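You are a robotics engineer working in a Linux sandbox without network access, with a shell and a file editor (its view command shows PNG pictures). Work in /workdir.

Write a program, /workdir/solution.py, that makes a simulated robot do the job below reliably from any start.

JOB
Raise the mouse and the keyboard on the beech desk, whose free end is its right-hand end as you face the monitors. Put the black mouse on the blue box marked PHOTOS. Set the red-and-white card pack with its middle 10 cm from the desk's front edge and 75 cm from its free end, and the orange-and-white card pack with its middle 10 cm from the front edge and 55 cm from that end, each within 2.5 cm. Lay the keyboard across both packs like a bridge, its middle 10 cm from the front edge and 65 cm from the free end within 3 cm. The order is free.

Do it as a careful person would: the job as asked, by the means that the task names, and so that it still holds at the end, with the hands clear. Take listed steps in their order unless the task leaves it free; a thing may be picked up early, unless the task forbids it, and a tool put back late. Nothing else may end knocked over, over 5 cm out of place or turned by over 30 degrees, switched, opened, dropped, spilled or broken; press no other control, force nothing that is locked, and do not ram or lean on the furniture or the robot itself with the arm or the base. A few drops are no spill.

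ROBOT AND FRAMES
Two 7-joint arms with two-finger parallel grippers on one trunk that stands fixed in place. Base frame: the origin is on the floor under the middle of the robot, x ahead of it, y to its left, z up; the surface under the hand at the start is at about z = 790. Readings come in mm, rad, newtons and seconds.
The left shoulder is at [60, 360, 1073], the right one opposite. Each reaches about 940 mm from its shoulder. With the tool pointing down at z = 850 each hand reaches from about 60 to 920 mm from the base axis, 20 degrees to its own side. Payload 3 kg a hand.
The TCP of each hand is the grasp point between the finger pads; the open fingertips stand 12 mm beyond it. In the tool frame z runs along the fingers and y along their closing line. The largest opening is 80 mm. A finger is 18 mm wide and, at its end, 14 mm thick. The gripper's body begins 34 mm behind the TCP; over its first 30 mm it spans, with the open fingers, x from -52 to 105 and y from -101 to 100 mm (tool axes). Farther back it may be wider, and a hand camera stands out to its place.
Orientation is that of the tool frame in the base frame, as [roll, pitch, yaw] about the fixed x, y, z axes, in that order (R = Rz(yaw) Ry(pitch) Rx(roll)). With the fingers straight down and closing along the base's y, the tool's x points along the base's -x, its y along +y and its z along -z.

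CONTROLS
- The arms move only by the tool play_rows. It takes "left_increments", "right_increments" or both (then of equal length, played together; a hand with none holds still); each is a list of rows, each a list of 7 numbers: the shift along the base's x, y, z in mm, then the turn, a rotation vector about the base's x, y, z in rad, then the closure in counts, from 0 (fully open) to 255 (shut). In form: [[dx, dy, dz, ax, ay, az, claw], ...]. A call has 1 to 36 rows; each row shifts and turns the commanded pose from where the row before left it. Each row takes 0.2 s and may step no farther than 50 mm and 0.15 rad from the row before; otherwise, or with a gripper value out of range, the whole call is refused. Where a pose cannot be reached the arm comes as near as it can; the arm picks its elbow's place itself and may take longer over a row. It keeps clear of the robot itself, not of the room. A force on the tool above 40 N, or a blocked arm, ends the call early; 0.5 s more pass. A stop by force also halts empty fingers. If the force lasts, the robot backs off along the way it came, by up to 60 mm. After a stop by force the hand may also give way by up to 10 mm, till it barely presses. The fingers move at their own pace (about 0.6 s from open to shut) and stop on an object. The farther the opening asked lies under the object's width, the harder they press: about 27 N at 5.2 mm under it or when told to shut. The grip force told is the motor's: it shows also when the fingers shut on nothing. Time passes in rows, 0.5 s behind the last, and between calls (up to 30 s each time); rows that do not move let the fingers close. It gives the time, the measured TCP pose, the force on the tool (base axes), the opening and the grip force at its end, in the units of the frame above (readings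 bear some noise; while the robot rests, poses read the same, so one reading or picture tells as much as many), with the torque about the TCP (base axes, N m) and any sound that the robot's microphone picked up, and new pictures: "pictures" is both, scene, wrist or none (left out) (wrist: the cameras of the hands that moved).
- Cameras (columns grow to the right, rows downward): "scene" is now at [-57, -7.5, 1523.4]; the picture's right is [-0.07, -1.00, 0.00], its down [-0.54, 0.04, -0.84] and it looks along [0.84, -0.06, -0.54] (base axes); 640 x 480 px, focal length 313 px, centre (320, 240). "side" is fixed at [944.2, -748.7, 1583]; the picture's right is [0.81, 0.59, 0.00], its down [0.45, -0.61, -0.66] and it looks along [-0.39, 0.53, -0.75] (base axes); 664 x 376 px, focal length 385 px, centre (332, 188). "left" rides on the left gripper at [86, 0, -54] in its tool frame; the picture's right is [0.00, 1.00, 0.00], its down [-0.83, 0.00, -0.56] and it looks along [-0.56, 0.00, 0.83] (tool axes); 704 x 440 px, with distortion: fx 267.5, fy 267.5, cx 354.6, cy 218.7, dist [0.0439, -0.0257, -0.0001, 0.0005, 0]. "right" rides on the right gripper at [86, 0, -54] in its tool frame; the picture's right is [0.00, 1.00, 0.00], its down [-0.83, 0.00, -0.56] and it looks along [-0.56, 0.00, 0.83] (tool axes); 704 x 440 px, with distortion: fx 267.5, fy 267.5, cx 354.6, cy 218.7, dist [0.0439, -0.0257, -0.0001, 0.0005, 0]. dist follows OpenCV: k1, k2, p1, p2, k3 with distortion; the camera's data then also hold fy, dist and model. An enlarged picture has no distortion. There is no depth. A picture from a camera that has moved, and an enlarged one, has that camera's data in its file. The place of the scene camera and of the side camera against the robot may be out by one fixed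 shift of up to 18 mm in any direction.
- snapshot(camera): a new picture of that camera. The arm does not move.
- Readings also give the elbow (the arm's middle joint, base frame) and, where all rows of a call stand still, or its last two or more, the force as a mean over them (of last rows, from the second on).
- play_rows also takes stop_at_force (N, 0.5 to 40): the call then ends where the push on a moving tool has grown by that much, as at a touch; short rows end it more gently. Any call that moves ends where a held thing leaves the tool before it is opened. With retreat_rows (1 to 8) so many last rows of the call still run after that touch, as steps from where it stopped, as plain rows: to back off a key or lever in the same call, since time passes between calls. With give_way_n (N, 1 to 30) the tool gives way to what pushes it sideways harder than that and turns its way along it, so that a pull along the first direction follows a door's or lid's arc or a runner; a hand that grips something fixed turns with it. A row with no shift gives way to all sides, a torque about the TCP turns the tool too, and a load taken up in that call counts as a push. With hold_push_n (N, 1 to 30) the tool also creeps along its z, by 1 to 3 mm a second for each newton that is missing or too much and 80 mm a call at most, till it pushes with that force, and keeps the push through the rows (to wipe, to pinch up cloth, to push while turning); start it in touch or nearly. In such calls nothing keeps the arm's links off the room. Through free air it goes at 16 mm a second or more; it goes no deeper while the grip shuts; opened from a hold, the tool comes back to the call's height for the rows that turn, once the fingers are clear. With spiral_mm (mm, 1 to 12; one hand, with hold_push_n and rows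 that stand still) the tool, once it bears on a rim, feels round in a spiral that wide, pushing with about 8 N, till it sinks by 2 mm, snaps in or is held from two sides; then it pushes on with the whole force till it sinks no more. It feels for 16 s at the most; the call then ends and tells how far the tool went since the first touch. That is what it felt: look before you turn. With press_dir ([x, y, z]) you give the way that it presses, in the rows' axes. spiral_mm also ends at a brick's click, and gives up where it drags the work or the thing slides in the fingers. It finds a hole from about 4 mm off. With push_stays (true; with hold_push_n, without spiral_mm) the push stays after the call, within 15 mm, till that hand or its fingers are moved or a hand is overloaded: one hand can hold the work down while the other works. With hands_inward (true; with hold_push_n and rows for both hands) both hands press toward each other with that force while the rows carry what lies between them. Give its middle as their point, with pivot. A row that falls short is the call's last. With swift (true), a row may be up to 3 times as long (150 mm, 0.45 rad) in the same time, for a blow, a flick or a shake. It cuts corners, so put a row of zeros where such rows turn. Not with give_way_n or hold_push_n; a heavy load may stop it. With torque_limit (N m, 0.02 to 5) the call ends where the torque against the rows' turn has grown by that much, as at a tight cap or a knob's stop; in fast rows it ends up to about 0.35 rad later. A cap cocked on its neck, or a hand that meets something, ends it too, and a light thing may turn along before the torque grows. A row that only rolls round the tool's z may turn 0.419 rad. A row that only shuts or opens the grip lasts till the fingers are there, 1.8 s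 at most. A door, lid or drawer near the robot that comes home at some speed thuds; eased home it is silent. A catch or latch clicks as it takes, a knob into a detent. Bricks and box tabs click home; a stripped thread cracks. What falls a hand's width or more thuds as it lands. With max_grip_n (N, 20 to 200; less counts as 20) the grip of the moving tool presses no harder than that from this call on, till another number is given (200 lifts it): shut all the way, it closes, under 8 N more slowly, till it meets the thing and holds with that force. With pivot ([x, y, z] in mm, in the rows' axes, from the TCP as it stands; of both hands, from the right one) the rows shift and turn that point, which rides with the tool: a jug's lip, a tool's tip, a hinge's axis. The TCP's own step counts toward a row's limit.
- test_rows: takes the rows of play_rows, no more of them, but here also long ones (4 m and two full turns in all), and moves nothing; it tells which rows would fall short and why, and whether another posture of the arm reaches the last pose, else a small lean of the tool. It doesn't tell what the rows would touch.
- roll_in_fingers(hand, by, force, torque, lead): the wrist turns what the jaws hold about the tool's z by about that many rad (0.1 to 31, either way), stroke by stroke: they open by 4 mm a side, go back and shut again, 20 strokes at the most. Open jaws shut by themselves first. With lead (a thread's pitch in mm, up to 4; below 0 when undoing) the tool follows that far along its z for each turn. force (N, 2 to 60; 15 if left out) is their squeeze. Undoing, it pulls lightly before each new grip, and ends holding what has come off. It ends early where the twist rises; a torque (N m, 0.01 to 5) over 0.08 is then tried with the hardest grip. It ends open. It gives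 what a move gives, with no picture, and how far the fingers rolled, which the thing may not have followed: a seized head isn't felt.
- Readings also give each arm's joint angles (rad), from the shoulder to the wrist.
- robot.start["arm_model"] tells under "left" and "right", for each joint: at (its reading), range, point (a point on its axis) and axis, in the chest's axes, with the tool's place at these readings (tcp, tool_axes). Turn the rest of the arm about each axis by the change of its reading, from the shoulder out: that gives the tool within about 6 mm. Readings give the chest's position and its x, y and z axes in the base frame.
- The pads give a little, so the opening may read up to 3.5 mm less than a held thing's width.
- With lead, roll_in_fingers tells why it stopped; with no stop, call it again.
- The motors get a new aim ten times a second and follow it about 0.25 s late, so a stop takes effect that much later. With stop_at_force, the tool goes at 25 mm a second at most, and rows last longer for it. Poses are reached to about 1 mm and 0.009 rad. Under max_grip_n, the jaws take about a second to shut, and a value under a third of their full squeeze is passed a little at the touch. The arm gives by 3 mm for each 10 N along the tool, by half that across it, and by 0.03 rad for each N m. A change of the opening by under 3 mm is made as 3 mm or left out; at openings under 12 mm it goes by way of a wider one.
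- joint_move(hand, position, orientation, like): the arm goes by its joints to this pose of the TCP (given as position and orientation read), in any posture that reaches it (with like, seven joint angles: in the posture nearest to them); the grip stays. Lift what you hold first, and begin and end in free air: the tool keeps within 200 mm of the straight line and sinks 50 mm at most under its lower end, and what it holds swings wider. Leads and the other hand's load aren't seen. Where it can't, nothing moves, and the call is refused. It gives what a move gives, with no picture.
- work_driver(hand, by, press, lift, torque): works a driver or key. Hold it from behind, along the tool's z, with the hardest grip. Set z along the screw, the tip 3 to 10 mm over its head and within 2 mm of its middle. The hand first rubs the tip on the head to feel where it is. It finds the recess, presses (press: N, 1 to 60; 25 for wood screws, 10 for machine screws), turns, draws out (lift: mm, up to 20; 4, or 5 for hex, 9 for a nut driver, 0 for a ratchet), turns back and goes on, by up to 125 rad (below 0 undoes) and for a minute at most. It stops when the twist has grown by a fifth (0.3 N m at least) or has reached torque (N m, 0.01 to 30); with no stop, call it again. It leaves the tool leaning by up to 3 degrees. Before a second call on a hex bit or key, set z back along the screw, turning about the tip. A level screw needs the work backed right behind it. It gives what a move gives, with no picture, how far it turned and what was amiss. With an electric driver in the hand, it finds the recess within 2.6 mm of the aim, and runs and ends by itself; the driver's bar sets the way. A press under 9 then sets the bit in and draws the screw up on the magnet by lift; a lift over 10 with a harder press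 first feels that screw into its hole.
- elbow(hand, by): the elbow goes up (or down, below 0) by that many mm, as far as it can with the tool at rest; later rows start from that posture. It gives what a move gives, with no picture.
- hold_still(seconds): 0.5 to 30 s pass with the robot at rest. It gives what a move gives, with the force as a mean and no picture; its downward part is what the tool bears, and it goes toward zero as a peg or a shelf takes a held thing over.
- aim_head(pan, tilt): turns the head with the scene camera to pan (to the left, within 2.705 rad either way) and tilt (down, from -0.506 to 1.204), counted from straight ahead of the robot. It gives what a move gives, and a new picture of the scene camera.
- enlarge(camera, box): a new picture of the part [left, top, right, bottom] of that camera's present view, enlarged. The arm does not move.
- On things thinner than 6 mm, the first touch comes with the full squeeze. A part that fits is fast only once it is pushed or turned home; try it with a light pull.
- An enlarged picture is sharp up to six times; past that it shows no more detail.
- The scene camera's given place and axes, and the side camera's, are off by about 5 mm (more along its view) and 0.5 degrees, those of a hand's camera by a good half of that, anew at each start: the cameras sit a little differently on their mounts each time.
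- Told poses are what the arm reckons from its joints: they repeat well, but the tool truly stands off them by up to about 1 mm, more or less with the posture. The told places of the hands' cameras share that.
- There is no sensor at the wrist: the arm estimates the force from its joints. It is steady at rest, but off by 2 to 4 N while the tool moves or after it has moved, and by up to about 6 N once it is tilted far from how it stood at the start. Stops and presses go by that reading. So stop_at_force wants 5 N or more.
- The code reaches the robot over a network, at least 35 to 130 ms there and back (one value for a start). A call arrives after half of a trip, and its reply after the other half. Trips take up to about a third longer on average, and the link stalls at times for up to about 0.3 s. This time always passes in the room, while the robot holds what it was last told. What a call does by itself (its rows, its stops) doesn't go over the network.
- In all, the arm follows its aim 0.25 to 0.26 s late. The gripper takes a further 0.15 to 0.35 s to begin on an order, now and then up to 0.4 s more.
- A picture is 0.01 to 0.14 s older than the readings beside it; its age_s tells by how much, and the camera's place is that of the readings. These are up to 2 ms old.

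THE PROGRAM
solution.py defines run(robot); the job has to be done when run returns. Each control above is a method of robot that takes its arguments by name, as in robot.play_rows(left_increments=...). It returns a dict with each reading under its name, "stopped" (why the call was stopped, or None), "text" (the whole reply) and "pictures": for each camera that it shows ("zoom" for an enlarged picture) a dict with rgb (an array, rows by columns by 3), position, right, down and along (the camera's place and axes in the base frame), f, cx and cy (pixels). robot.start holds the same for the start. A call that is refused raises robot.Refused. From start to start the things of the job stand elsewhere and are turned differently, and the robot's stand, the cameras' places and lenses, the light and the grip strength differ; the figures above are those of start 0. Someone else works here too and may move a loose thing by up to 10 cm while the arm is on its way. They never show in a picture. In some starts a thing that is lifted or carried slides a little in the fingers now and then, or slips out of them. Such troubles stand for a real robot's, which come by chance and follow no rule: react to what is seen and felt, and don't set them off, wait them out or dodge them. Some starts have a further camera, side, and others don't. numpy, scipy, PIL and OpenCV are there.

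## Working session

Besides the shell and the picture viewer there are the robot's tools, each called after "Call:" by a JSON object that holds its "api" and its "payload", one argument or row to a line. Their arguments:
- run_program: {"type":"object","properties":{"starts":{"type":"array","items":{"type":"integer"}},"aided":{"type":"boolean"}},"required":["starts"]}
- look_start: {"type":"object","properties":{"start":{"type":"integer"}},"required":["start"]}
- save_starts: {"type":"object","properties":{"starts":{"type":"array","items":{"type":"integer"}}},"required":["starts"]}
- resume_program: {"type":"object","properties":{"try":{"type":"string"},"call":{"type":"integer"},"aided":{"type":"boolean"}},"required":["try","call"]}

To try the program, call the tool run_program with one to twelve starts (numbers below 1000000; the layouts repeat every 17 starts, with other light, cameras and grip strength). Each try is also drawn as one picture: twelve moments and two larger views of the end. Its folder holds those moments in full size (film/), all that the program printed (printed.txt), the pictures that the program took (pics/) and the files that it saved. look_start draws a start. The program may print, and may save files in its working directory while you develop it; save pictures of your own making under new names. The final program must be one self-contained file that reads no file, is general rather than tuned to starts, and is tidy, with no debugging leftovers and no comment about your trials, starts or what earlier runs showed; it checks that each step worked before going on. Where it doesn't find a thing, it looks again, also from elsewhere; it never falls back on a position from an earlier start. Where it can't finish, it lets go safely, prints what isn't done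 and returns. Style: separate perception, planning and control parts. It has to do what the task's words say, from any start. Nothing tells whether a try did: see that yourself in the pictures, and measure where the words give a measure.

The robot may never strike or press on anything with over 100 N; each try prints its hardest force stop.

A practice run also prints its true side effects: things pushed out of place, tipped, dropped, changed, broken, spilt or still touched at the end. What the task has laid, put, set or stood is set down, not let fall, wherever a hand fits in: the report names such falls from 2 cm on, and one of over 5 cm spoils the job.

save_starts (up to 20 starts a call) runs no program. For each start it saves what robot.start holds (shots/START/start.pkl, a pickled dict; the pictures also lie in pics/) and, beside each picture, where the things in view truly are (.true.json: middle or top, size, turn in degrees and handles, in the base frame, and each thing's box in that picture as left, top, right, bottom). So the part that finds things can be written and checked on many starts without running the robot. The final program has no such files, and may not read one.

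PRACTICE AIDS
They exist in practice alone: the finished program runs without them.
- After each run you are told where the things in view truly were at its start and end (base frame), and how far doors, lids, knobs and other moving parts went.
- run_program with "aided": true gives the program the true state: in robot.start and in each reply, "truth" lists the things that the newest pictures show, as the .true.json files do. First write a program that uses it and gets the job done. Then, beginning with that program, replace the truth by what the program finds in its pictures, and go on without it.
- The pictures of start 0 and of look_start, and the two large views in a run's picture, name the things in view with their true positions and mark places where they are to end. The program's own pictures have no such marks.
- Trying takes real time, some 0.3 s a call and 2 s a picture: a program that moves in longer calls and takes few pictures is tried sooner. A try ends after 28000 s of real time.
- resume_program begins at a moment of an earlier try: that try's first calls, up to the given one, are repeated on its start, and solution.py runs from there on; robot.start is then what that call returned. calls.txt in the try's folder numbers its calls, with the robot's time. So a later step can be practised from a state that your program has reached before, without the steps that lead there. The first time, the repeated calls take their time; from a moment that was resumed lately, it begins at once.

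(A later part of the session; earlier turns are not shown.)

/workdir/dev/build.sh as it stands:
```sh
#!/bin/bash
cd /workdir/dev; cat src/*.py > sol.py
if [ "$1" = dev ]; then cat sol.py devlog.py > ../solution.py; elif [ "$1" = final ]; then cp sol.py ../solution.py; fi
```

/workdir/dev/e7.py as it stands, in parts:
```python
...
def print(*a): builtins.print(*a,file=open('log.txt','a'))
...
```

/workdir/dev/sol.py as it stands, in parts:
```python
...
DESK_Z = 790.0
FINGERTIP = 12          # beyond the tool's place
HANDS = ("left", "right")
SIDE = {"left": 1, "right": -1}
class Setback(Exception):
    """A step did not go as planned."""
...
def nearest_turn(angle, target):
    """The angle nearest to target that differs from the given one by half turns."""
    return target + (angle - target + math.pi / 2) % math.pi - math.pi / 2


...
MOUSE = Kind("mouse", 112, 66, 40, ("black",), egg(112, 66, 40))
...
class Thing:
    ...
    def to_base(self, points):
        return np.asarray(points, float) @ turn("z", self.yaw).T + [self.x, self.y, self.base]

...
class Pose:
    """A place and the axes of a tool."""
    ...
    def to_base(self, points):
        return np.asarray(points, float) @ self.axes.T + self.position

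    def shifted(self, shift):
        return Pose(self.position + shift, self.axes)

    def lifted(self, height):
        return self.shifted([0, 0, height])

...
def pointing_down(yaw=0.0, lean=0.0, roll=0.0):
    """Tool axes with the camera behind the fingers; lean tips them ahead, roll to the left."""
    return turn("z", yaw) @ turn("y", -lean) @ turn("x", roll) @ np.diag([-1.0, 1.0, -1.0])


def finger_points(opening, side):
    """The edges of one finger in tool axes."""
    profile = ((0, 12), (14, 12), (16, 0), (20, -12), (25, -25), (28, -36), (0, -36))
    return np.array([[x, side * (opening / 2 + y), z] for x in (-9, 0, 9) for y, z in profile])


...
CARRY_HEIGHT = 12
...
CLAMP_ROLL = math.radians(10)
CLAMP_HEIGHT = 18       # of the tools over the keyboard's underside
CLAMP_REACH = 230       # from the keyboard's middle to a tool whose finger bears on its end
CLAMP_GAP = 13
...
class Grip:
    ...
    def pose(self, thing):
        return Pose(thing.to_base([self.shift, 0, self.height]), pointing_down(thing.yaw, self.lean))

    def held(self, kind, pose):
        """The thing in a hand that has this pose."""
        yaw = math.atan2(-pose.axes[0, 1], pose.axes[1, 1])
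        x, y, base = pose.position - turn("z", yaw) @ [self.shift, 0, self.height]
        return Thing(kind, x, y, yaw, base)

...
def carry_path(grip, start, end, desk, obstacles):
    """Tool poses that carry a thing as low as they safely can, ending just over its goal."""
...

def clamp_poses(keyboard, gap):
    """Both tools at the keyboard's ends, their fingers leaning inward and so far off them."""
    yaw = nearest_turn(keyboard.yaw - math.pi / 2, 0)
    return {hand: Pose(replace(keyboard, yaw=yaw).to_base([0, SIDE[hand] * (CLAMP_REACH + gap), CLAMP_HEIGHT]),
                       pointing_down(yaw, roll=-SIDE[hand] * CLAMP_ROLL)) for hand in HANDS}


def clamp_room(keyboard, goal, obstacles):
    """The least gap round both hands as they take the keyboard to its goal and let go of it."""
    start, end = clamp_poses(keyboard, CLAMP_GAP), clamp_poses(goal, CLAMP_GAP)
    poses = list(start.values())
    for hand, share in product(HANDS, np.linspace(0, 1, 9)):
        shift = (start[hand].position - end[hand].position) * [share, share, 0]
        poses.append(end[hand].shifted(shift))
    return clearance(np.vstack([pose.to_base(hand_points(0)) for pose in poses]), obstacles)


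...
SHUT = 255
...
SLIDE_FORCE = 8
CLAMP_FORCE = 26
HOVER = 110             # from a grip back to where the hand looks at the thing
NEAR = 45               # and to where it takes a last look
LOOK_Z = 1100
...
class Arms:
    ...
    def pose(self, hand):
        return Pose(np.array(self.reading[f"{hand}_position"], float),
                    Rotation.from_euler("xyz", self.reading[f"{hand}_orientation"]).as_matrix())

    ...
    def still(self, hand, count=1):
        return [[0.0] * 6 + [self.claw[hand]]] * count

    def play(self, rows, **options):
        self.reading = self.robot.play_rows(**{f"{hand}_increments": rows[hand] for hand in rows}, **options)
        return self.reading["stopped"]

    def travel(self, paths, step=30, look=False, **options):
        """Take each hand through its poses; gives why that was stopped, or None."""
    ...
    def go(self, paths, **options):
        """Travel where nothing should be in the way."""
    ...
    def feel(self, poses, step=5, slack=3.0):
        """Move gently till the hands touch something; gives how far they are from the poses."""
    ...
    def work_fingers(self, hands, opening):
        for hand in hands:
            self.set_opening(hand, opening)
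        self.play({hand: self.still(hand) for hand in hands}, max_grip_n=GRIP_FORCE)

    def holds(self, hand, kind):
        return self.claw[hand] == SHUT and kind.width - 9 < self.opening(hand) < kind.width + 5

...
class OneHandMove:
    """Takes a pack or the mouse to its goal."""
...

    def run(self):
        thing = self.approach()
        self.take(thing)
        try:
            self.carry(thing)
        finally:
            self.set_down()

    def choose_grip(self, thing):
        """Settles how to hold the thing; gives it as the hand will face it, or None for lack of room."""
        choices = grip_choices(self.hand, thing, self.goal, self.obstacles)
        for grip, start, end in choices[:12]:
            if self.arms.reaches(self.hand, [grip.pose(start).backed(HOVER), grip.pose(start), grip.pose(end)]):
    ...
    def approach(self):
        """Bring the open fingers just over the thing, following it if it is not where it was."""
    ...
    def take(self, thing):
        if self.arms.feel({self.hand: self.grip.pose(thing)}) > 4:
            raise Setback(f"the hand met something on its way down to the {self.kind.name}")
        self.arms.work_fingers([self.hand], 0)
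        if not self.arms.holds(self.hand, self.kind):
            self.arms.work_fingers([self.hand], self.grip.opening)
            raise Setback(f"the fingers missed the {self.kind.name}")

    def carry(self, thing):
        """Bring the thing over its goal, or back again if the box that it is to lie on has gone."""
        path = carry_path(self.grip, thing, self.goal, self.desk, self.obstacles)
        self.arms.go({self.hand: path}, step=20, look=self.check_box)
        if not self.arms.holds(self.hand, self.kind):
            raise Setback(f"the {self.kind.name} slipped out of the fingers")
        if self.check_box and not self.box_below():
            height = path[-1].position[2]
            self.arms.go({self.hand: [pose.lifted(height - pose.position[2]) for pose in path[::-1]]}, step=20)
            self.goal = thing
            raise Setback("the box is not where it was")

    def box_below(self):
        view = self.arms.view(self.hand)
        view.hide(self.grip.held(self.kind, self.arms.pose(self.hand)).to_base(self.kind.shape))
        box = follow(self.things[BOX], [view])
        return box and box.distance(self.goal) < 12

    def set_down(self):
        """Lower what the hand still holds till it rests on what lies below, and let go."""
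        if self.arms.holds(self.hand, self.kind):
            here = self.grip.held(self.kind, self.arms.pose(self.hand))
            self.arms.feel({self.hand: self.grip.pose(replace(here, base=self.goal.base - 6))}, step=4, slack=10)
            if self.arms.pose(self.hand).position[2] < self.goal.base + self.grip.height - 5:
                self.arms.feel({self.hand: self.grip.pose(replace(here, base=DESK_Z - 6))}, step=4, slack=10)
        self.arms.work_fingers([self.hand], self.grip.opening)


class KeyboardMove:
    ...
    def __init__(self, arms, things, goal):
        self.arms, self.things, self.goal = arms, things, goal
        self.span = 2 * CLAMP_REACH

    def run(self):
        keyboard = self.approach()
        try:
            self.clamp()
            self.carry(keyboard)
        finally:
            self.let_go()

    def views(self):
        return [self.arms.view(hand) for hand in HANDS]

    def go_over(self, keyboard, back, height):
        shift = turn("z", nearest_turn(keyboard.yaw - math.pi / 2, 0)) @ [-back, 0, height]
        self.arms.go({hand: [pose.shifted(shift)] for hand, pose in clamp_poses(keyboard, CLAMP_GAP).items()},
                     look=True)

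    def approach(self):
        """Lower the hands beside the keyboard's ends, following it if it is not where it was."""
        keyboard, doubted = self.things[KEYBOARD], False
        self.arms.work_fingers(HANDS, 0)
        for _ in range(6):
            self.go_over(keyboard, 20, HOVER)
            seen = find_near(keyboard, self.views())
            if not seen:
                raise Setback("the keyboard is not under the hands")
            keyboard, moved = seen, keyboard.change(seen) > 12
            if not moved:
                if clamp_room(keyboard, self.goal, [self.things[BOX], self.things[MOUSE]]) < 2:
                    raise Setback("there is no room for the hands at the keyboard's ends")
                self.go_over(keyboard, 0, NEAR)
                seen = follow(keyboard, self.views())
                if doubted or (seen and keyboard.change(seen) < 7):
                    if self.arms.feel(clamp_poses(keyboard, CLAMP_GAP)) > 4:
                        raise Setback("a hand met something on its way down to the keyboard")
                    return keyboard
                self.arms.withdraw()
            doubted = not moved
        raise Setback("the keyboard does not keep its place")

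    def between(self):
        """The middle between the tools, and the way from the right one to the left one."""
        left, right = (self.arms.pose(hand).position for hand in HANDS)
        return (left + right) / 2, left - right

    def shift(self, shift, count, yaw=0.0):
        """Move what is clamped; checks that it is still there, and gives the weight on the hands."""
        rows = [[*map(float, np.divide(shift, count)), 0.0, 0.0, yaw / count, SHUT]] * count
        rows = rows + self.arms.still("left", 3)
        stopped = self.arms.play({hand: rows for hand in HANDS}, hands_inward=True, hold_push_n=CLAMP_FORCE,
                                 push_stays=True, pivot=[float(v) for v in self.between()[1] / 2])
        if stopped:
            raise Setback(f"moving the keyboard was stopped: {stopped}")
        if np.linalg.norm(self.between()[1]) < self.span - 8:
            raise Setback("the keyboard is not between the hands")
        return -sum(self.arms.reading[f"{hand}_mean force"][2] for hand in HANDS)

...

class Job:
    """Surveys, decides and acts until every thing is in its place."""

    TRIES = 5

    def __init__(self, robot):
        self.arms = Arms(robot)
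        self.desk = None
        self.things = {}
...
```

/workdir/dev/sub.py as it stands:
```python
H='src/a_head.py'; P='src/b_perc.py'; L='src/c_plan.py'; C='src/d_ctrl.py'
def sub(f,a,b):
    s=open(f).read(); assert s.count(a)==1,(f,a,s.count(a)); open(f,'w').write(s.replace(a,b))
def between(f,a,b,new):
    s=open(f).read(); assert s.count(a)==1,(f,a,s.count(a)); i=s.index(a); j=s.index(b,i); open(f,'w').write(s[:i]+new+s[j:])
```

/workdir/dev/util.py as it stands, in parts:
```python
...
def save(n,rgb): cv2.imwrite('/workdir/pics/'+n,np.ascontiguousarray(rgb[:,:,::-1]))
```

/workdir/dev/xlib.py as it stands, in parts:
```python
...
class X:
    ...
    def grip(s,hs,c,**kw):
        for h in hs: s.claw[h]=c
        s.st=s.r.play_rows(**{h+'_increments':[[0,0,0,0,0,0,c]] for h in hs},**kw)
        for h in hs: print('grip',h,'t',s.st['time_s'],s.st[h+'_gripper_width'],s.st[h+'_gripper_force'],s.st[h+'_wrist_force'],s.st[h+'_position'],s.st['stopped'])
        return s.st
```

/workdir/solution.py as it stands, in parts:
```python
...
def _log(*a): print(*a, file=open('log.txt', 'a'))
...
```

```bash
cd /workdir/dev; cp sol.py sol_v017.py; python - <<'E'
from sub import *
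sub(H,"profile = ((0, 12), (14, 12), (16, 0),","profile = ((0, FINGERTIP), (14, FINGERTIP), (16, 0),")
sub(L,'''def clamp_poses(keyboard, gap):
    """Both tools at the keyboard's ends, their fingers leaning inward and so far off them."""
    yaw = nearest_turn(keyboard.yaw - math.pi / 2, 0)
    return {hand: Pose(replace(keyboard, yaw=yaw).to_base([0, SIDE[hand] * (CLAMP_REACH + gap), CLAMP_HEIGHT]),
                       pointing_down(yaw, roll=-SIDE[hand] * CLAMP_ROLL)) for hand in HANDS}
''','''def last_climb(grip, path):
    """The index at which a carry path leaves the desk for good."""
    low = DESK_Z + grip.height + CARRY_HEIGHT + 1
    return max((i + 1 for i, pose in enumerate(path) if pose.position[2] < low), default=0)


def clamp_poses(keyboard):
    """Both tools beside the keyboard's ends, their fingers leaning inward."""
    facing = replace(keyboard, yaw=nearest_turn(keyboard.yaw - math.pi / 2, 0))
    return {hand: Pose(facing.to_base([0, SIDE[hand] * (CLAMP_REACH + CLAMP_GAP), CLAMP_HEIGHT]),
                       pointing_down(facing.yaw, roll=-SIDE[hand] * CLAMP_ROLL)) for hand in HANDS}
''')
sub(L,"clamp_poses(keyboard, CLAMP_GAP), clamp_poses(goal, CLAMP_GAP)","clamp_poses(keyboard), clamp_poses(goal)")
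between(C,"    def carry(self, thing):","    def box_below(self):",'''    def carry(self, thing):
        """Bring the thing over its goal, or back again if the box that it is to lie on has gone."""
        path = carry_path(self.grip, thing, self.goal, self.desk, self.obstacles)
        climb = last_climb(self.grip, path) if self.goal.raised else 0
        if climb:
            self.follow_path(path[:climb])
            self.check_seat()
        self.follow_path(path[climb:], look=self.check_box)
        if self.check_box and not self.box_below():
            height = path[-1].position[2]
            self.follow_path([pose.lifted(height - pose.position[2]) for pose in path[::-1]])
            self.goal = thing
            raise Setback("the box is not where it was")

    def follow_path(self, path, look=False):
        self.arms.go({self.hand: path}, step=20, look=look)
        if not self.arms.holds(self.hand, self.kind):
            raise Setback(f"the {self.kind.name} slipped out of the fingers")

    def check_seat(self):
        """Dip toward the desk: a thing that has sunk in the fingers, and would hit the box, touches it."""
        here = self.arms.pose(self.hand)
        if self.arms.feel({self.hand: here.lifted(3 - CARRY_HEIGHT)}, step=3, slack=4) > 4:
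            self.goal = self.grip.held(self.kind, self.arms.pose(self.hand))
            raise Setback(f"the {self.kind.name} has sunk in the fingers")

''')
between(C,"    def run(self):\n        keyboard = self.approach()","    def views(self):",'''    def run(self):
        keyboard = self.approach()
        rest = keyboard.base
        try:
            self.clamp()
            self.lift(keyboard)
            self.carry()
            rest = self.goal.base
        finally:
            self.set_down(rest)

''')
sub(C,"clamp_poses(keyboard, CLAMP_GAP).items()},\n                     look=True)","clamp_poses(keyboard).items()}, look=True)")
sub(C,"self.arms.feel(clamp_poses(keyboard, CLAMP_GAP))","self.arms.feel(clamp_poses(keyboard))")
between(C,"    def shift(self, shift, count, yaw=0.0):","class Job:",'''    def clamped(self):
        return abs(np.linalg.norm(self.between()[1]) - self.span) < 8

    def load(self):
        return -sum(self.arms.reading[f"{hand}_mean force"][2] for hand in HANDS)

    def press_along(self, shift, count, yaw=0.0):
        """Move both hands as one while they press toward each other; gives why that was stopped, or None."""
        rows = [[*map(float, np.divide(shift, count)), 0.0, 0.0, yaw / count, SHUT]] * count
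        rows += self.arms.still("left", 3)
        return self.arms.play({hand: rows for hand in HANDS}, hands_inward=True, hold_push_n=CLAMP_FORCE,
                              push_stays=True, pivot=[float(v) for v in self.between()[1] / 2])

    def shift(self, shift, count, yaw=0.0):
        stopped = self.press_along(shift, count, yaw)
        if stopped:
            raise Setback(f"moving the keyboard was stopped: {stopped}")
        if not self.clamped():
            raise Setback("the keyboard is not between the hands")

    def clamp(self):
        self.shift([0, 0, 0], 15)
        self.span = np.linalg.norm(self.between()[1])

    def lift(self, keyboard):
        empty = self.load()
        self.shift([0, 0, self.goal.base - keyboard.base + 14], 9)
        if self.load() - empty < LEAST_KEYBOARD_WEIGHT:
            raise Setback("the keyboard did not come up with the hands")

    def carry(self):
        for _ in range(8):
            middle, across = self.between()
            way = self.goal.xy - middle[:2]
            yaw = nearest_turn(self.goal.yaw - math.atan2(across[1], across[0]), 0)
            count = math.ceil(max(np.linalg.norm(way), abs(yaw) * CLAMP_REACH, 1) / 10)
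            share = min(1, 9 / count)
            self.shift([*(way * share), 0], min(count, 9), yaw * share)
            if share == 1:
                return

    def set_down(self, base):
        """Lower the keyboard, if the hands have it, till it rests at that height, and part the hands."""
        drop = self.between()[0][2] - (base + CLAMP_HEIGHT - 6)
        if self.clamped() and drop > 10:
            self.press_along([0, 0, -drop], math.ceil(drop / 3))
        across = self.between()[1]
        outward = 25 * across / np.linalg.norm(across)
        self.arms.travel({hand: [self.arms.pose(hand).shifted(SIDE[hand] * outward)] for hand in HANDS}, step=5)


''')
sub(C,"CLAMP_FORCE = 26\n","CLAMP_FORCE = 26\nLEAST_KEYBOARD_WEIGHT = 4\n")
E
for d in ../runs/013_* ../runs/017_*; do grep hands_inward $d/log.txt | python -c "
import sys,re,numpy as np
s=[];z=[]
for l in sys.stdin:
    P=[np.array(list(map(float,x.split()))) for x in re.findall(r'n\d+ \[(.*?)\]',l)]
    s.append(np.linalg.norm(P[0]-P[1])); z.append((P[0][2]+P[1][2])/2)
print(np.round(s,1),np.round(z))"; done
```

```text
[460.5 460.5 460.4 460.3 460.4] [809. 841. 842. 843. 828.]
[460.7 460.4 460.3 460.4 460.6] [808. 841. 841. 841. 827.]
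[460.2 460.2 460.1 460.3 460.3] [808. 840. 840. 841. 828.]
[459.8 459.6 459.7 459.9 460.2] [809. 841. 841. 842. 828.]
[460.9 460.9 460.9 461.3 461.1] [809. 840. 841. 841. 828.]
[458.8 458.5 458.4 458.8 458.7] [808. 840. 840. 840. 828.]
[459.3 459.4 459.6 460.  460. ] [808. 839. 840. 840. 827.]
[460.1 460.2 460.2 460.2 460.4] [809. 840. 841. 841. 828.]
[459.2 459.4 459.7 459.6 459.8] [808. 840. 840. 841. 828.]
[460.6 460.9 460.7 460.6 460.6] [809. 841. 841. 841. 828.]
[459.4 459.  460.  459.9 460.3] [808. 840. 840. 841. 828.]
[460.3 460.  460.1 460.  460.4] [808. 840. 840. 840. 827.]
[460.5 460.1 460.1 460.2 460.3] [808. 839. 841. 842. 827.]
[460.5 460.6 460.8 460.6 460.7] [809. 840. 841. 841. 828.]
[459.4 459.3 459.4 459.8 459.8] [809. 841. 842. 842. 828.]
[459.6 459.5 459.6 459.7 460.2] [808. 840. 841. 842. 827.]
[459.4 459.3 460.  459.9 459.9] [809. 840. 841. 841. 828.]
[460.  459.9 460.2 459.8 460.4] [808. 840. 840. 840. 827.]
[460.1 460.1 460.1 460.1 460.5] [808. 841. 841. 841. 828.]
[460.2 460.3 460.  460.6 460.4] [809. 840. 840. 841. 828.]
[459.9 459.9 459.7 460.  460.2] [810. 841. 842. 842. 829.]
[461.5 461.5 461.3 461.5 461.5] [809. 840. 841. 842. 828.]
[460.  459.7 460.  460.5 460.3] [808. 840. 840. 840. 828.]
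[461.9 461.8 461.6 461.7 461.4] [810. 841. 841. 842. 829.]
```

```bash
cd /workdir/dev; python - <<'E'
from sub import *
sub(C,"        self.span = 2 * CLAMP_REACH\n","")
sub(C,"            self.clamp()\n            self.lift(keyboard)\n","            self.lift(keyboard)\n")
sub(C,"abs(np.linalg.norm(self.between()[1]) - self.span) < 8","abs(np.linalg.norm(self.between()[1]) - 2 * CLAMP_REACH) < 8")
sub(C,'''    def clamp(self):
        self.shift([0, 0, 0], 15)
        self.span = np.linalg.norm(self.between()[1])

    def lift(self, keyboard):
''','''    def lift(self, keyboard):
        """Close in on the keyboard's ends and raise it over the height of the packs."""
        self.shift([0, 0, 0], 15)
''')
between(C,"            self.arms.feel({self.hand: self.grip.pose(replace(here, base=self.goal.base - 6))}","        self.arms.work_fingers([self.hand], self.grip.opening)\n\n\nclass KeyboardMove",'''            for base in (min(self.goal.base, here.base), DESK_Z):
                pressed = self.grip.pose(replace(here, base=base - 6))
                if self.arms.feel({self.hand: pressed}, step=4, slack=10) > 1 or base == DESK_Z:
                    break
''')
E
./build.sh dev; awk 'length>120{print FILENAME": "FNR": "length}' src/*.py; python -m pyflakes sol.py 2>&1 | head; sed -n '/^class KeyboardMove/,/^class Job/p' sol.py
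cat > stage2.py <<'E'

# ---- dev staging: the first grip of the mouse is taken too high, so that it hangs low ----
_take = OneHandMove.take
_once = []
def _high_take(self, thing):
    if self.kind is MOUSE and not _once:
        _once.append(1); _log('STAGE high grip'); return _take(self, replace(thing, base=thing.base + 8))
    return _take(self, thing)
OneHandMove.take = _high_take
E
cat stage2.py >> ../solution.py
```

```text
python3.13: No module named pyflakes
class KeyboardMove:
    """Takes the keyboard to its goal, clamped between the backs of the shut fingers."""

    def __init__(self, arms, things, goal):
        self.arms, self.things, self.goal = arms, things, goal

    def run(self):
        keyboard = self.approach()
        rest = keyboard.base
        try:
            self.lift(keyboard)
            self.carry()
            rest = self.goal.base
        finally:
            self.set_down(rest)

    def views(self):
        return [self.arms.view(hand) for hand in HANDS]

    def go_over(self, keyboard, back, height):
        shift = turn("z", nearest_turn(keyboard.yaw - math.pi / 2, 0)) @ [-back, 0, height]
        self.arms.go({hand: [pose.shifted(shift)] for hand, pose in clamp_poses(keyboard).items()}, look=True)

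    def approach(self):
        """Lower the hands beside the keyboard's ends, following it if it is not where it was."""
        keyboard, doubted = self.things[KEYBOARD], False
        self.arms.work_fingers(HANDS, 0)
        for _ in range(6):
            self.go_over(keyboard, 20, HOVER)
            seen = find_near(keyboard, self.views())
            if not seen:
                raise Setback("the keyboard is not under the hands")
            keyboard, moved = seen, keyboard.change(seen) > 12
            if not moved:
                if clamp_room(keyboard, self.goal, [self.things[BOX], self.things[MOUSE]]) < 2:
                    raise Setback("there is no room for the hands at the keyboard's ends")
                self.go_over(keyboard, 0, NEAR)
                seen = follow(keyboard, self.views())
                if doubted or (seen and keyboard.change(seen) < 7):
                    if self.arms.feel(clamp_poses(keyboard)) > 4:
                        raise Setback("a hand met something on its way down to the keyboard")
                    return keyboard
                self.arms.withdraw()
            doubted = not moved
        raise Setback("the keyboard does not keep its place")

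    def between(self):
        """The middle between the tools, and the way from the right one to the left one."""
        left, right = (self.arms.pose(hand).position for hand in HANDS)
        return (left + right) / 2, left - right

    def clamped(self):
        return abs(np.linalg.norm(self.between()[1]) - 2 * CLAMP_REACH) < 8

    def load(self):
        return -sum(self.arms.reading[f"{hand}_mean force"][2] for hand in HANDS)

    def press_along(self, shift, count, yaw=0.0):
        """Move both hands as one while they press toward each other; gives why that was stopped, or None."""
        rows = [[*map(float, np.divide(shift, count)), 0.0, 0.0, yaw / count, SHUT]] * count
        rows += self.arms.still("left", 3)
        return self.arms.play({hand: rows for hand in HANDS}, hands_inward=True, hold_push_n=CLAMP_FORCE,
                              push_stays=True, pivot=[float(v) for v in self.between()[1] / 2])

    def shift(self, shift, count, yaw=0.0):
        stopped = self.press_along(shift, count, yaw)
        if stopped:
            raise Setback(f"moving the keyboard was stopped: {stopped}")
        if not self.clamped():
            raise Setback("the keyboard is not between the hands")

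    def lift(self, keyboard):
        """Close in on the keyboard's ends and raise it over the height of the packs."""
        self.shift([0, 0, 0], 15)
        empty = self.load()
        self.shift([0, 0, self.goal.base - keyboard.base + 14], 9)
        if self.load() - empty < LEAST_KEYBOARD_WEIGHT:
            raise Setback("the keyboard did not come up with the hands")

    def carry(self):
        for _ in range(8):
            middle, across = self.between()
            way = self.goal.xy - middle[:2]
            yaw = nearest_turn(self.goal.yaw - math.atan2(across[1], across[0]), 0)
            count = math.ceil(max(np.linalg.norm(way), abs(yaw) * CLAMP_REACH, 1) / 10)
            share = min(1, 9 / count)
            self.shift([*(way * share), 0], min(count, 9), yaw * share)
            if share == 1:
                return

    def set_down(self, base):
        """Lower the keyboard, if the hands have it, till it rests at that height, and part the hands."""
        drop = self.between()[0][2] - (base + CLAMP_HEIGHT - 6)
        if self.clamped() and drop > 10:
            self.press_along([0, 0, -drop], math.ceil(drop / 3))
        across = self.between()[1]
        outward = 25 * across / np.linalg.norm(across)
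        self.arms.travel({hand: [self.arms.pose(hand).shifted(SIDE[hand] * outward)] for hand in HANDS}, step=5)


class Job:
```

```bash
cd /workdir; sed -i 's/thing.base + 8/thing.base + 10/' dev/stage2.py solution.py; python -c "import ast;ast.parse(open('solution.py').read())"
```

```text
(no output)
```

Call:
{"api": "run_program", "payload": {
  "starts": [0,2],
  "aided": true
}}

```text
start 0: the program ran to its end; ended at 142 s after 59 calls; force stops 0; side effects: none; picture: runs/018_start0/film.png
truly, at the start (base frame, mm): computer mouse middle [858.0, -234.0, 810.0], turned 87.0 degrees; photo box middle [653.0, -513.0, 810.0], turned 115.0 degrees; flash card pack middle [651.0, 331.0, 801.0], turned 0.0 degrees; beech desk top [910.0, 220.0, 790.0], turned -90.0 degrees; flash card pack middle [650.0, -210.0, 801.0], turned 0.0 degrees; keyboard middle [820.0, 40.0, 803.0], turned -90.0 degrees; keyboard space key middle [777.0, 130.0, 818.0], slid to -0.0 (shut 0.0, open 2.0); keyboard key c middle [803.0, 175.0, 818.0], slid to -0.0 (shut 0.0, open 2.0); keyboard key v middle [803.0, 156.0, 818.0], slid to -0.0 (shut 0.0, open 2.0); keyboard key x middle [803.0, 195.0, 818.0], slid to -0.0 (shut 0.0, open 2.0); keyboard key b middle [803.0, 136.0, 818.0], slid to -0.0 (shut 0.0, open 2.0); keyboard key y middle [803.0, 214.0, 817.0], slid to -0.0 (shut 0.0, open 2.0); keyboard key n middle [803.0, 117.0, 818.0], slid to -0.0 (shut 0.0, open 2.0); keyboard key m middle [803.0, 97.0, 818.0], slid to -0.0 (shut 0.0, open 2.0); keyboard key f middle [825.0, 163.0, 818.0], slid to -0.0 (shut 0.0, open 2.0); keyboard key d middle [825.0, 182.0, 818.0], slid to -0.0 (shut 0.0, open 2.0)
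truly, at the end (base frame, mm): computer mouse middle [653.0, -517.0, 850.0], turned -157.0 degrees; photo box middle [653.0, -513.0, 810.0], turned 115.0 degrees; flash card pack middle [660.0, 140.0, 801.0], turned 0.0 degrees; beech desk top [910.0, 220.0, 790.0], turned -90.0 degrees; flash card pack middle [659.0, -64.0, 801.0], turned 0.0 degrees; keyboard middle [658.0, 38.0, 823.0], turned -91.0 degrees; keyboard key y middle [643.0, 212.0, 839.0], slid to -0.0 (shut 0.0, open 2.0); keyboard key a middle [665.0, 219.0, 839.0], slid to -0.0 (shut 0.0, open 2.0); keyboard key q middle [688.0, 226.0, 839.0], slid to -0.0 (shut 0.0, open 2.0); keyboard key x middle [642.0, 193.0, 839.0], slid to -0.0 (shut 0.0, open 2.0); keyboard key s middle [665.0, 199.0, 839.0], slid to -0.0 (shut 0.0, open 2.0); keyboard key w middle [688.0, 206.0, 839.0], slid to -0.0 (shut 0.0, open 2.0); keyboard key one middle [710.0, 232.0, 839.0], slid to -0.0 (shut 0.0, open 2.0); keyboard key d middle [665.0, 180.0, 839.0], slid to -0.0 (shut 0.0, open 2.0); keyboard key c middle [642.0, 173.0, 839.0], slid to -0.0 (shut 0.0, open 2.0); keyboard key two middle [710.0, 213.0, 839.0], slid to -0.0 (shut 0.0, open 2.0)
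truly, parts that move: keyboard space key slides from 0 (shut) to 2 (open) mm: -0 at the start, -0 to -0 on the way, -0 at the end; keyboard key c slides from 0 (shut) to 2 (open) mm: -0 at the start, -0 to -0 on the way, -0 at the end; keyboard key v slides from 0 (shut) to 2 (open) mm: -0 at the start, -0 to -0 on the way, -0 at the end; keyboard key x slides from 0 (shut) to 2 (open) mm: -0 at the start, -0 to -0 on the way, -0 at the end; keyboard key b slides from 0 (shut) to 2 (open) mm: -0 at the start, -0 to -0 on the way, -0 at the end; keyboard key y slides from 0 (shut) to 2 (open) mm: -0 at the start, -0 to -0 on the way, -0 at the end; keyboard key n slides from 0 (shut) to 2 (open) mm: -0 at the start, -0 to -0 on the way, -0 at the end; keyboard key m slides from 0 (shut) to 2 (open) mm: -0 at the start, -0 to -0 on the way, -0 at the end
Looking again: the mouse has sunk in the fingers.
Done: the mouse and the keyboard are raised.

start 2: the program ran to its end; ended at 137 s after 57 calls; force stops 0; side effects: red lead was pushed out of place; picture: runs/018_start2/film.png
truly, at the start (base frame, mm): computer mouse middle [880.0, -285.0, 810.0], turned -100.0 degrees; photo box middle [647.0, -450.0, 810.0], turned -92.0 degrees; flash card pack middle [680.0, 304.0, 801.0], turned 0.0 degrees; beech desk top [910.0, 170.0, 790.0], turned -90.0 degrees; flash card pack middle [655.0, -241.0, 801.0], turned 0.0 degrees; keyboard middle [820.0, -10.0, 803.0], turned -90.0 degrees; audio lead middle [826.0, -351.0, 792.0]; keyboard space key middle [777.0, 80.0, 818.0], slid to -0.0 (shut 0.0, open 2.0); keyboard key y middle [803.0, 164.0, 817.0], slid to -0.0 (shut 0.0, open 2.0); keyboard minus key middle [786.0, -185.0, 820.0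], slid to -0.0 (shut 0.0, open 2.0); keyboard key x middle [803.0, 145.0, 818.0], slid to -0.0 (shut 0.0, open 2.0); keyboard key c middle [803.0, 125.0, 818.0], slid to -0.0 (shut 0.0, open 2.0); keyboard key v middle [803.0, 106.0, 818.0], slid to -0.0 (shut 0.0, open 2.0); keyboard key b middle [803.0, 86.0, 818.0], slid to -0.0 (shut 0.0, open 2.0); keyboard key a middle [825.0, 171.0, 817.0], slid to -0.0 (shut 0.0, open 2.0); keyboard key n middle [803.0, 67.0, 818.0], slid to -0.0 (shut 0.0, open 2.0)
truly, at the end (base frame, mm): computer mouse middle [652.0, -456.0, 850.0], turned -3.0 degrees; photo box middle [647.0, -450.0, 810.0], turned -92.0 degrees; flash card pack middle [658.0, 85.0, 801.0], turned 0.0 degrees; beech desk top [910.0, 170.0, 790.0], turned -90.0 degrees; flash card pack middle [660.0, -119.0, 801.0], turned 0.0 degrees; keyboard middle [657.0, -13.0, 823.0], turned -91.0 degrees; keyboard key y middle [643.0, 161.0, 839.0], slid to -0.0 (shut 0.0, open 2.0); keyboard key a middle [666.0, 168.0, 839.0], slid to -0.0 (shut 0.0, open 2.0); keyboard key q middle [688.0, 175.0, 839.0], slid to -0.0 (shut 0.0, open 2.0); keyboard key x middle [643.0, 142.0, 839.0], slid to -0.0 (shut 0.0, open 2.0); keyboard key s middle [665.0, 149.0, 839.0], slid to -0.0 (shut 0.0, open 2.0); keyboard key w middle [688.0, 155.0, 839.0], slid to -0.0 (shut 0.0, open 2.0); keyboard key one middle [711.0, 181.0, 839.0], slid to -0.0 (shut 0.0, open 2.0); keyboard key c middle [642.0, 123.0, 839.0], slid to -0.0 (shut 0.0, open 2.0); keyboard key d middle [665.0, 129.0, 839.0], slid to -0.0 (shut 0.0, open 2.0); keyboard key two middle [711.0, 162.0, 839.0], slid to -0.0 (shut 0.0, open 2.0)
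truly, parts that move: keyboard space key slides from 0 (shut) to 2 (open) mm: -0 at the start, -0 to -0 on the way, -0 at the end; keyboard key y slides from 0 (shut) to 2 (open) mm: -0 at the start, -0 to -0 on the way, -0 at the end; keyboard minus key slides from 0 (shut) to 2 (open) mm: -0 at the start, -0 to -0 on the way, -0 at the end; keyboard key x slides from 0 (shut) to 2 (open) mm: -0 at the start, -0 to -0 on the way, -0 at the end; keyboard key c slides from 0 (shut) to 2 (open) mm: -0 at the start, -0 to -0 on the way, -0 at the end; keyboard key v slides from 0 (shut) to 2 (open) mm: -0 at the start, -0 to -0 on the way, -0 at the end; keyboard key b slides from 0 (shut) to 2 (open) mm: -0 at the start, -0 to -0 on the way, -0 at the end; keyboard key a slides from 0 (shut) to 2 (open) mm: -0 at the start, -0 to -0 on the way, -0 at the end
Looking again: the mouse has sunk in the fingers.
Done: the mouse and the keyboard are raised.
```

```bash
cd /workdir; grep -v "fit_outline\|clamp_room\|loneness" runs/018_start2/log.txt | cut -c1-200 | sed -n '34,100p'; ls runs/018_start2 runs/018_start2/film runs/018_start2/pics | head -100
```

```text
#20 play_rows t=47.9 l n5 [658.1  85.9 805. ] w64 F[-1.4, -0.6, -0.8] ['stop_at_force'] stopped in row 5 (left hand): the force on the tool changed by as much as was asked; the commanded pose now lies
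   moved red [658.0, 85.0, 812.0] 0.0 -> [658.0, 85.0, 801.0] 1.0 tilt 0
#21 play_rows t=49.0 l n1 [658.1  85.8 805. ] w80 F[-1.43, -0.72, -0.55] ['max_grip_n'] 
#22 play_rows t=50.8 l n6 [657.9  86.4 914.4] w80 F[-0.7, -0.8, -0.1] [] 
#23 play_rows t=54.2 l n14 [ 626.9  216.8 1101.2] w80 F[0.3, -0.3, -0.2] r n14 [ 632.5 -373.4 1099.9] w80 F[0.9, 0.5, 0.7] ['pictures'] 
   find_things keyboard(822.8 -10.3 91 z790) err(2.8 -0.3 0.9) box(652.0 -450.3 88 z790) err(5.0 -0.3 0.3) orange(663.8 -117.3 90 z790) err(3.8 1.7 -0.0) red(658.7 79.2 91 z790) err(0.7 -5.8 -0.2) mou
   open_steps ['mouse(652.0 -450.3 88 z830)']
   grip_choices 54 (['0.35', '0.00', '24.00', '75.00'], -10, 88, 'room 5.4')
 test []
#25 play_rows t=60.2 r n11 [ 850.8 -278.1  918.4] w75 F[0.4, 1.8, 1.6] ['pictures'] 
#26 play_rows t=61.6 r n3 [ 870.2 -283.4  855.5] w75 F[-0.9, 1.0, 1.0] ['pictures'] 
STAGE high grip
#27 play_rows t=63.9 r n8 [ 887.4 -287.3  824.2] w75 F[1.6, 1.0, 1.1] ['stop_at_force'] 
#28 play_rows t=65.5 r n1 [ 887.3 -287.3  824.3] w64 F[1.72, 1.0, 0.93] ['max_grip_n'] 
#29 play_rows t=68.9 r n13 [ 756.2 -315.6  826.1] w64 F[0.5, -0.8, -0.6] [] 
   moved mouse [880.0, -286.0, 810.0] -100.0 -> [749.0, -316.0, 812.0] -83.0 tilt 1
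#30 play_rows t=70.2 r n3 [ 756.6 -315.4  824.3] w64 F[-0.2, 0.6, 1.1] ['stop_at_force'] stopped in row 3 (right hand): the force on the tool changed by as much as was asked; the commanded pose now li
#31 play_rows t=71.5 r n3 [ 756.9 -315.9  824.1] w64 F[-0.3, 0.9, 0.5] ['stop_at_force'] stopped in row 3 (right hand): the force on the tool changed by as much as was asked; the commanded pose now li
!! SETBACK the mouse has sunk in the fingers
#32 play_rows t=72.7 r n2 [ 756.5 -315.9  824. ] w64 F[0.0, 0.5, 1.0] ['stop_at_force'] stopped in row 2 (right hand): the force on the tool changed by as much as was asked; the commanded pose now lie
#33 play_rows t=73.7 r n1 [ 756.5 -315.9  824. ] w75 F[0.13, 0.6, 0.97] ['max_grip_n'] 
#34 play_rows t=75.3 r n5 [ 723.9 -318.5  914.4] w75 F[-0.3, 0.5, -0.3] [] 
#35 play_rows t=77.6 l n8 [ 626.7  216.7 1100.1] w80 F[-1.5, -3.0, -0.4] r n8 [ 632.4 -374.  1100.7] w80 F[0.3, 2.5, 1.0] ['pictures'] 
   find_things keyboard(822.1 -10.6 91 z790) err(2.1 -0.6 0.8) box(651.7 -450.5 88 z790) err(4.7 -0.5 0.2) orange(663.5 -117.8 90 z790) err(3.5 1.2 -0.0) red(658.1 79.6 91 z790) err(0.1 -5.4 -0.2) mou
   open_steps ['mouse(651.7 -450.5 88 z830)']
   grip_choices 72 (['0.35', '0.00', '24.00', '80.00'], 8, 88, 'room 8.0')
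 test []
#37 play_rows t=83.7 r n7 [ 717.5 -321.8  916.6] w80 F[1.2, -1.5, 0.6] ['pictures'] 
#38 play_rows t=85.1 r n3 [ 740.4 -318.   857.3] w80 F[-1.5, 2.0, 0.8] ['pictures'] 
#39 play_rows t=87.8 r n10 [ 755.3 -315.7  814. ] w80 F[-1.3, -0.7, 1.5] ['stop_at_force'] 
#40 play_rows t=89.4 r n1 [ 755.1 -316.7  813.8] w65 F[-1.4, -0.7, 1.64] ['max_grip_n'] 
#41 play_rows t=93.6 r n17 [ 651.6 -449.7  861.1] w65 F[0.4, 0.9, 0.1] ['pictures'] 
   moved mouse [749.0, -318.0, 810.0] -83.0 -> [652.0, -456.0, 857.0] -3.0 tilt 0
#42 play_rows t=95.3 r n4 [ 652.1 -449.8  853. ] w65 F[0.3, 0.3, 0.9] ['stop_at_force'] stopped in row 4 (right hand): the force on the tool changed by as much as was asked; the commanded pose now lie
   moved mouse [652.0, -456.0, 857.0] -3.0 -> [652.0, -456.0, 850.0] -3.0 tilt 0
#43 play_rows t=96.3 r n1 [ 652.1 -449.8  852.9] w80 F[0.08, 0.4, 0.79] ['max_grip_n'] 
#44 play_rows t=97.7 r n4 [ 650.9 -471.8  914.8] w80 F[-0.4, 1.7, -0.5] [] 
#45 play_rows t=101.2 l n14 [ 626.7  216.6 1100.1] w80 F[-1.1, -1.7, -1.0] r n14 [ 633.  -373.9 1100. ] w80 F[1.3, 0.9, -0.1] ['pictures'] 
   find_things keyboard(822.3 -10.0 91 z790) err(2.3 -0.0 0.7) box(650.6 -448.3 89 z790) err(3.6 1.7 0.7) orange(663.5 -117.1 90 z790) err(3.5 1.9 -0.2) red(658.0 79.6 91 z790) err(0.0 -5.4 0.1) mouse
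   open_steps ['keyboard(659.2 -13.1 91 z812)']
#46 play_rows t=108.4 l n1 [ 626.6  216.7 1100.2] w0 F[-1.17, -1.58, -0.97] r n1 [ 633.  -374.  1099.8] w0 F[1.38, 0.82, -0.31] ['max_grip_n'] 
#47 play_rows t=111.0 l n10 [799.5 233.  918.1] w0 F[-2.3, -0.9, -0.6] r n10 [ 805.7 -252.5  917.9] w0 F[0.1, -1.6, 0.6] ['pictures'] 
#48 play_rows t=113.3 l n3 [815.5 232.2 853. ] w0 F[-2.8, 0.4, 0.4] r n3 [ 825.4 -253.9  853.3] w0 F[1.3, -0.9, 0.6] ['pictures'] 
#49 play_rows t=116.1 l n10 [815.7 232.2 808.5] w0 F[-2.3, -1.8, 0.2] r n10 [ 826.1 -252.5  808.1] w0 F[0.5, 0.8, 1.0] ['stop_at_force'] 
#50 play_rows t=120.3 l n18 [817.4 220.  809. ] w0 F[-3.67, 21.53, 0.87] r n18 [ 828.2 -240.6  809.1] w0 F[-0.06, -20.0, 0.59] ['hands_inward'] 
#51 play_rows t=123.4 l n12 [816.4 220.2 839.3] w0 F[-2.27, 26.26, -4.79] r n12 [ 828.8 -239.9  841.6] w0 F[0.51, -25.44, -4.56] ['hands_inward'] 
   moved keyboard [822.0, -10.0, 803.0] -90.0 -> [821.0, -10.0, 834.0] -90.0 tilt 1
#52 play_rows t=126.4 l n12 [731.9 218.2 839.8] w0 F[-3.05, 26.54, -6.05] r n12 [ 740.3 -242.4  840.7] w0 F[1.74, -26.51, -4.15] ['hands_inward'] 
   moved keyboard [821.0, -10.0, 834.0] -90.0 -> [735.0, -12.0, 834.0] -90.0 tilt 1
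#53 play_rows t=129.2 l n11 [657.  217.1 840.5] w0 F[-1.49, 26.4, -5.83] r n11 [ 659.8 -243.1  842.1] w0 F[2.0, -27.36, -2.72] ['hands_inward'] 
   moved keyboard [735.0, -12.0, 834.0] -90.0 -> [657.0, -13.0, 835.0] -91.0 tilt 1
#54 play_rows t=131.7 l n9 [658.  217.2 830. ] w0 F[-3.93, 25.86, 7.65] r n9 [ 661.  -243.1  827.1] w0 F[0.38, -27.29, 0.14] ['hands_inward'] 
   moved keyboard [657.0, -13.0, 835.0] -91.0 -> [658.0, -13.0, 823.0] -91.0 tilt 0
#55 play_rows t=133.3 l n5 [656.7 228.2 826.3] w0 F[-2.0, -0.7, 0.5] r n5 [ 658.2 -253.5  826.4] w0 F[-0.3, -0.2, 1.4] [] 
#56 play_rows t=134.9 l n5 [656.8 243.5 915.2] w0 F[0.9, -2.0, -0.6] r n5 [ 658.7 -269.2  914.7] w0 F[-0.3, 1.3, -0.2] [] 
#57 play_rows t=137.2 l n8 [ 627.   216.5 1100.1] w80 F[-1.0, -0.7, -1.0] r n8 [ 633.1 -373.4 1100.3] w80 F[-0.1, 1.0, -0.2] ['pictures'] 
   find_things keyboard(655.7 -14.4 90 z812) err(-1.3 -1.4 0.8) box(650.4 -448.3 89 z790) err(3.4 1.7 0.6) orange(663.5 -117.1 90 z790) err(3.5 1.9 -0.2) red(658.0 79.6 91 z790) err(0.0 -5.4 1.1) mous
   open_steps []
runs/018_start2:
calls.txt
film
film.png
log.txt
pics
printed.txt
rec.pkl
solution.py

runs/018_start2/film:
00_0s.png
01_13s.png
02_24s.png
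03_37s.png
04_48s.png
05_60s.png
06_71s.png
07_84s.png
08_95s.png
09_108s.png
10_123s.png
11_137s.png

runs/018_start2/pics:
000_left.json
000_left.png
000_right.json
000_right.png
000_scene.json
000_scene.png
000_side.json
000_side.png
001_left.json
001_left.png
001_right.json
001_right.png
002_left.json
002_left.png
002_right.json
002_right.png
003_left.json
003_left.png
003_right.json
003_right.png
006_right.json
006_right.png
008_right.json
008_right.png
017_left.json
017_left.png
017_right.json
017_right.png
020_left.json
020_left.png
022_left.json
022_left.png
031_left.json
031_left.png
031_right.json
031_right.png
034_right.json
034_right.png
036_right.json
036_right.png
047_left.json
047_left.png
047_right.json
047_right.png
050_right.json
050_right.png
052_right.json
052_right.png
056_right.json
056_right.png
061_left.json
061_left.png
061_right.json
061_right.png
065_left.json
065_left.png
065_right.json
065_right.png
066_left.json
066_left.png
066_right.json
066_right.png
078_left.json
078_left.png
078_right.json
078_right.png
```

View /workdir/runs/018_start2/film.png

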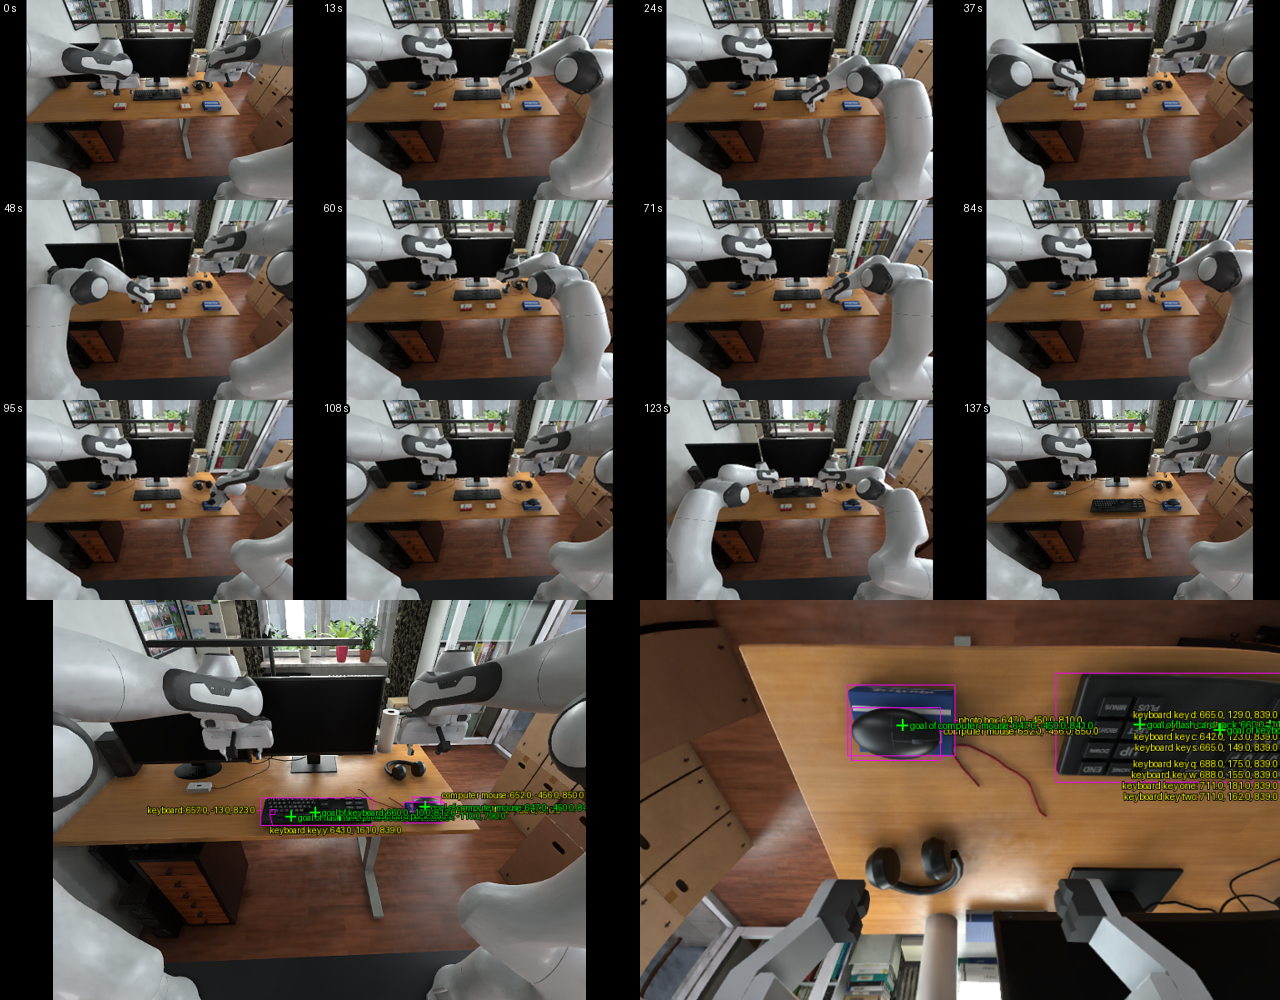

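```bash
cd /workdir; python - <<'E'
from PIL import Image
ims=[Image.open(f'runs/018_start2/pics/{n}_right.png').crop((150,100,600,380)).resize((675,420),Image.LANCZOS) for n in ('031','047','061','078')]
o=Image.new('RGB',(1350,840))
for i,m in enumerate(ims): o.paste(m,((i%2)*675,(i//2)*420))
o.save('dev/cmp_lead.png')
E
```

```text
(no output)
```

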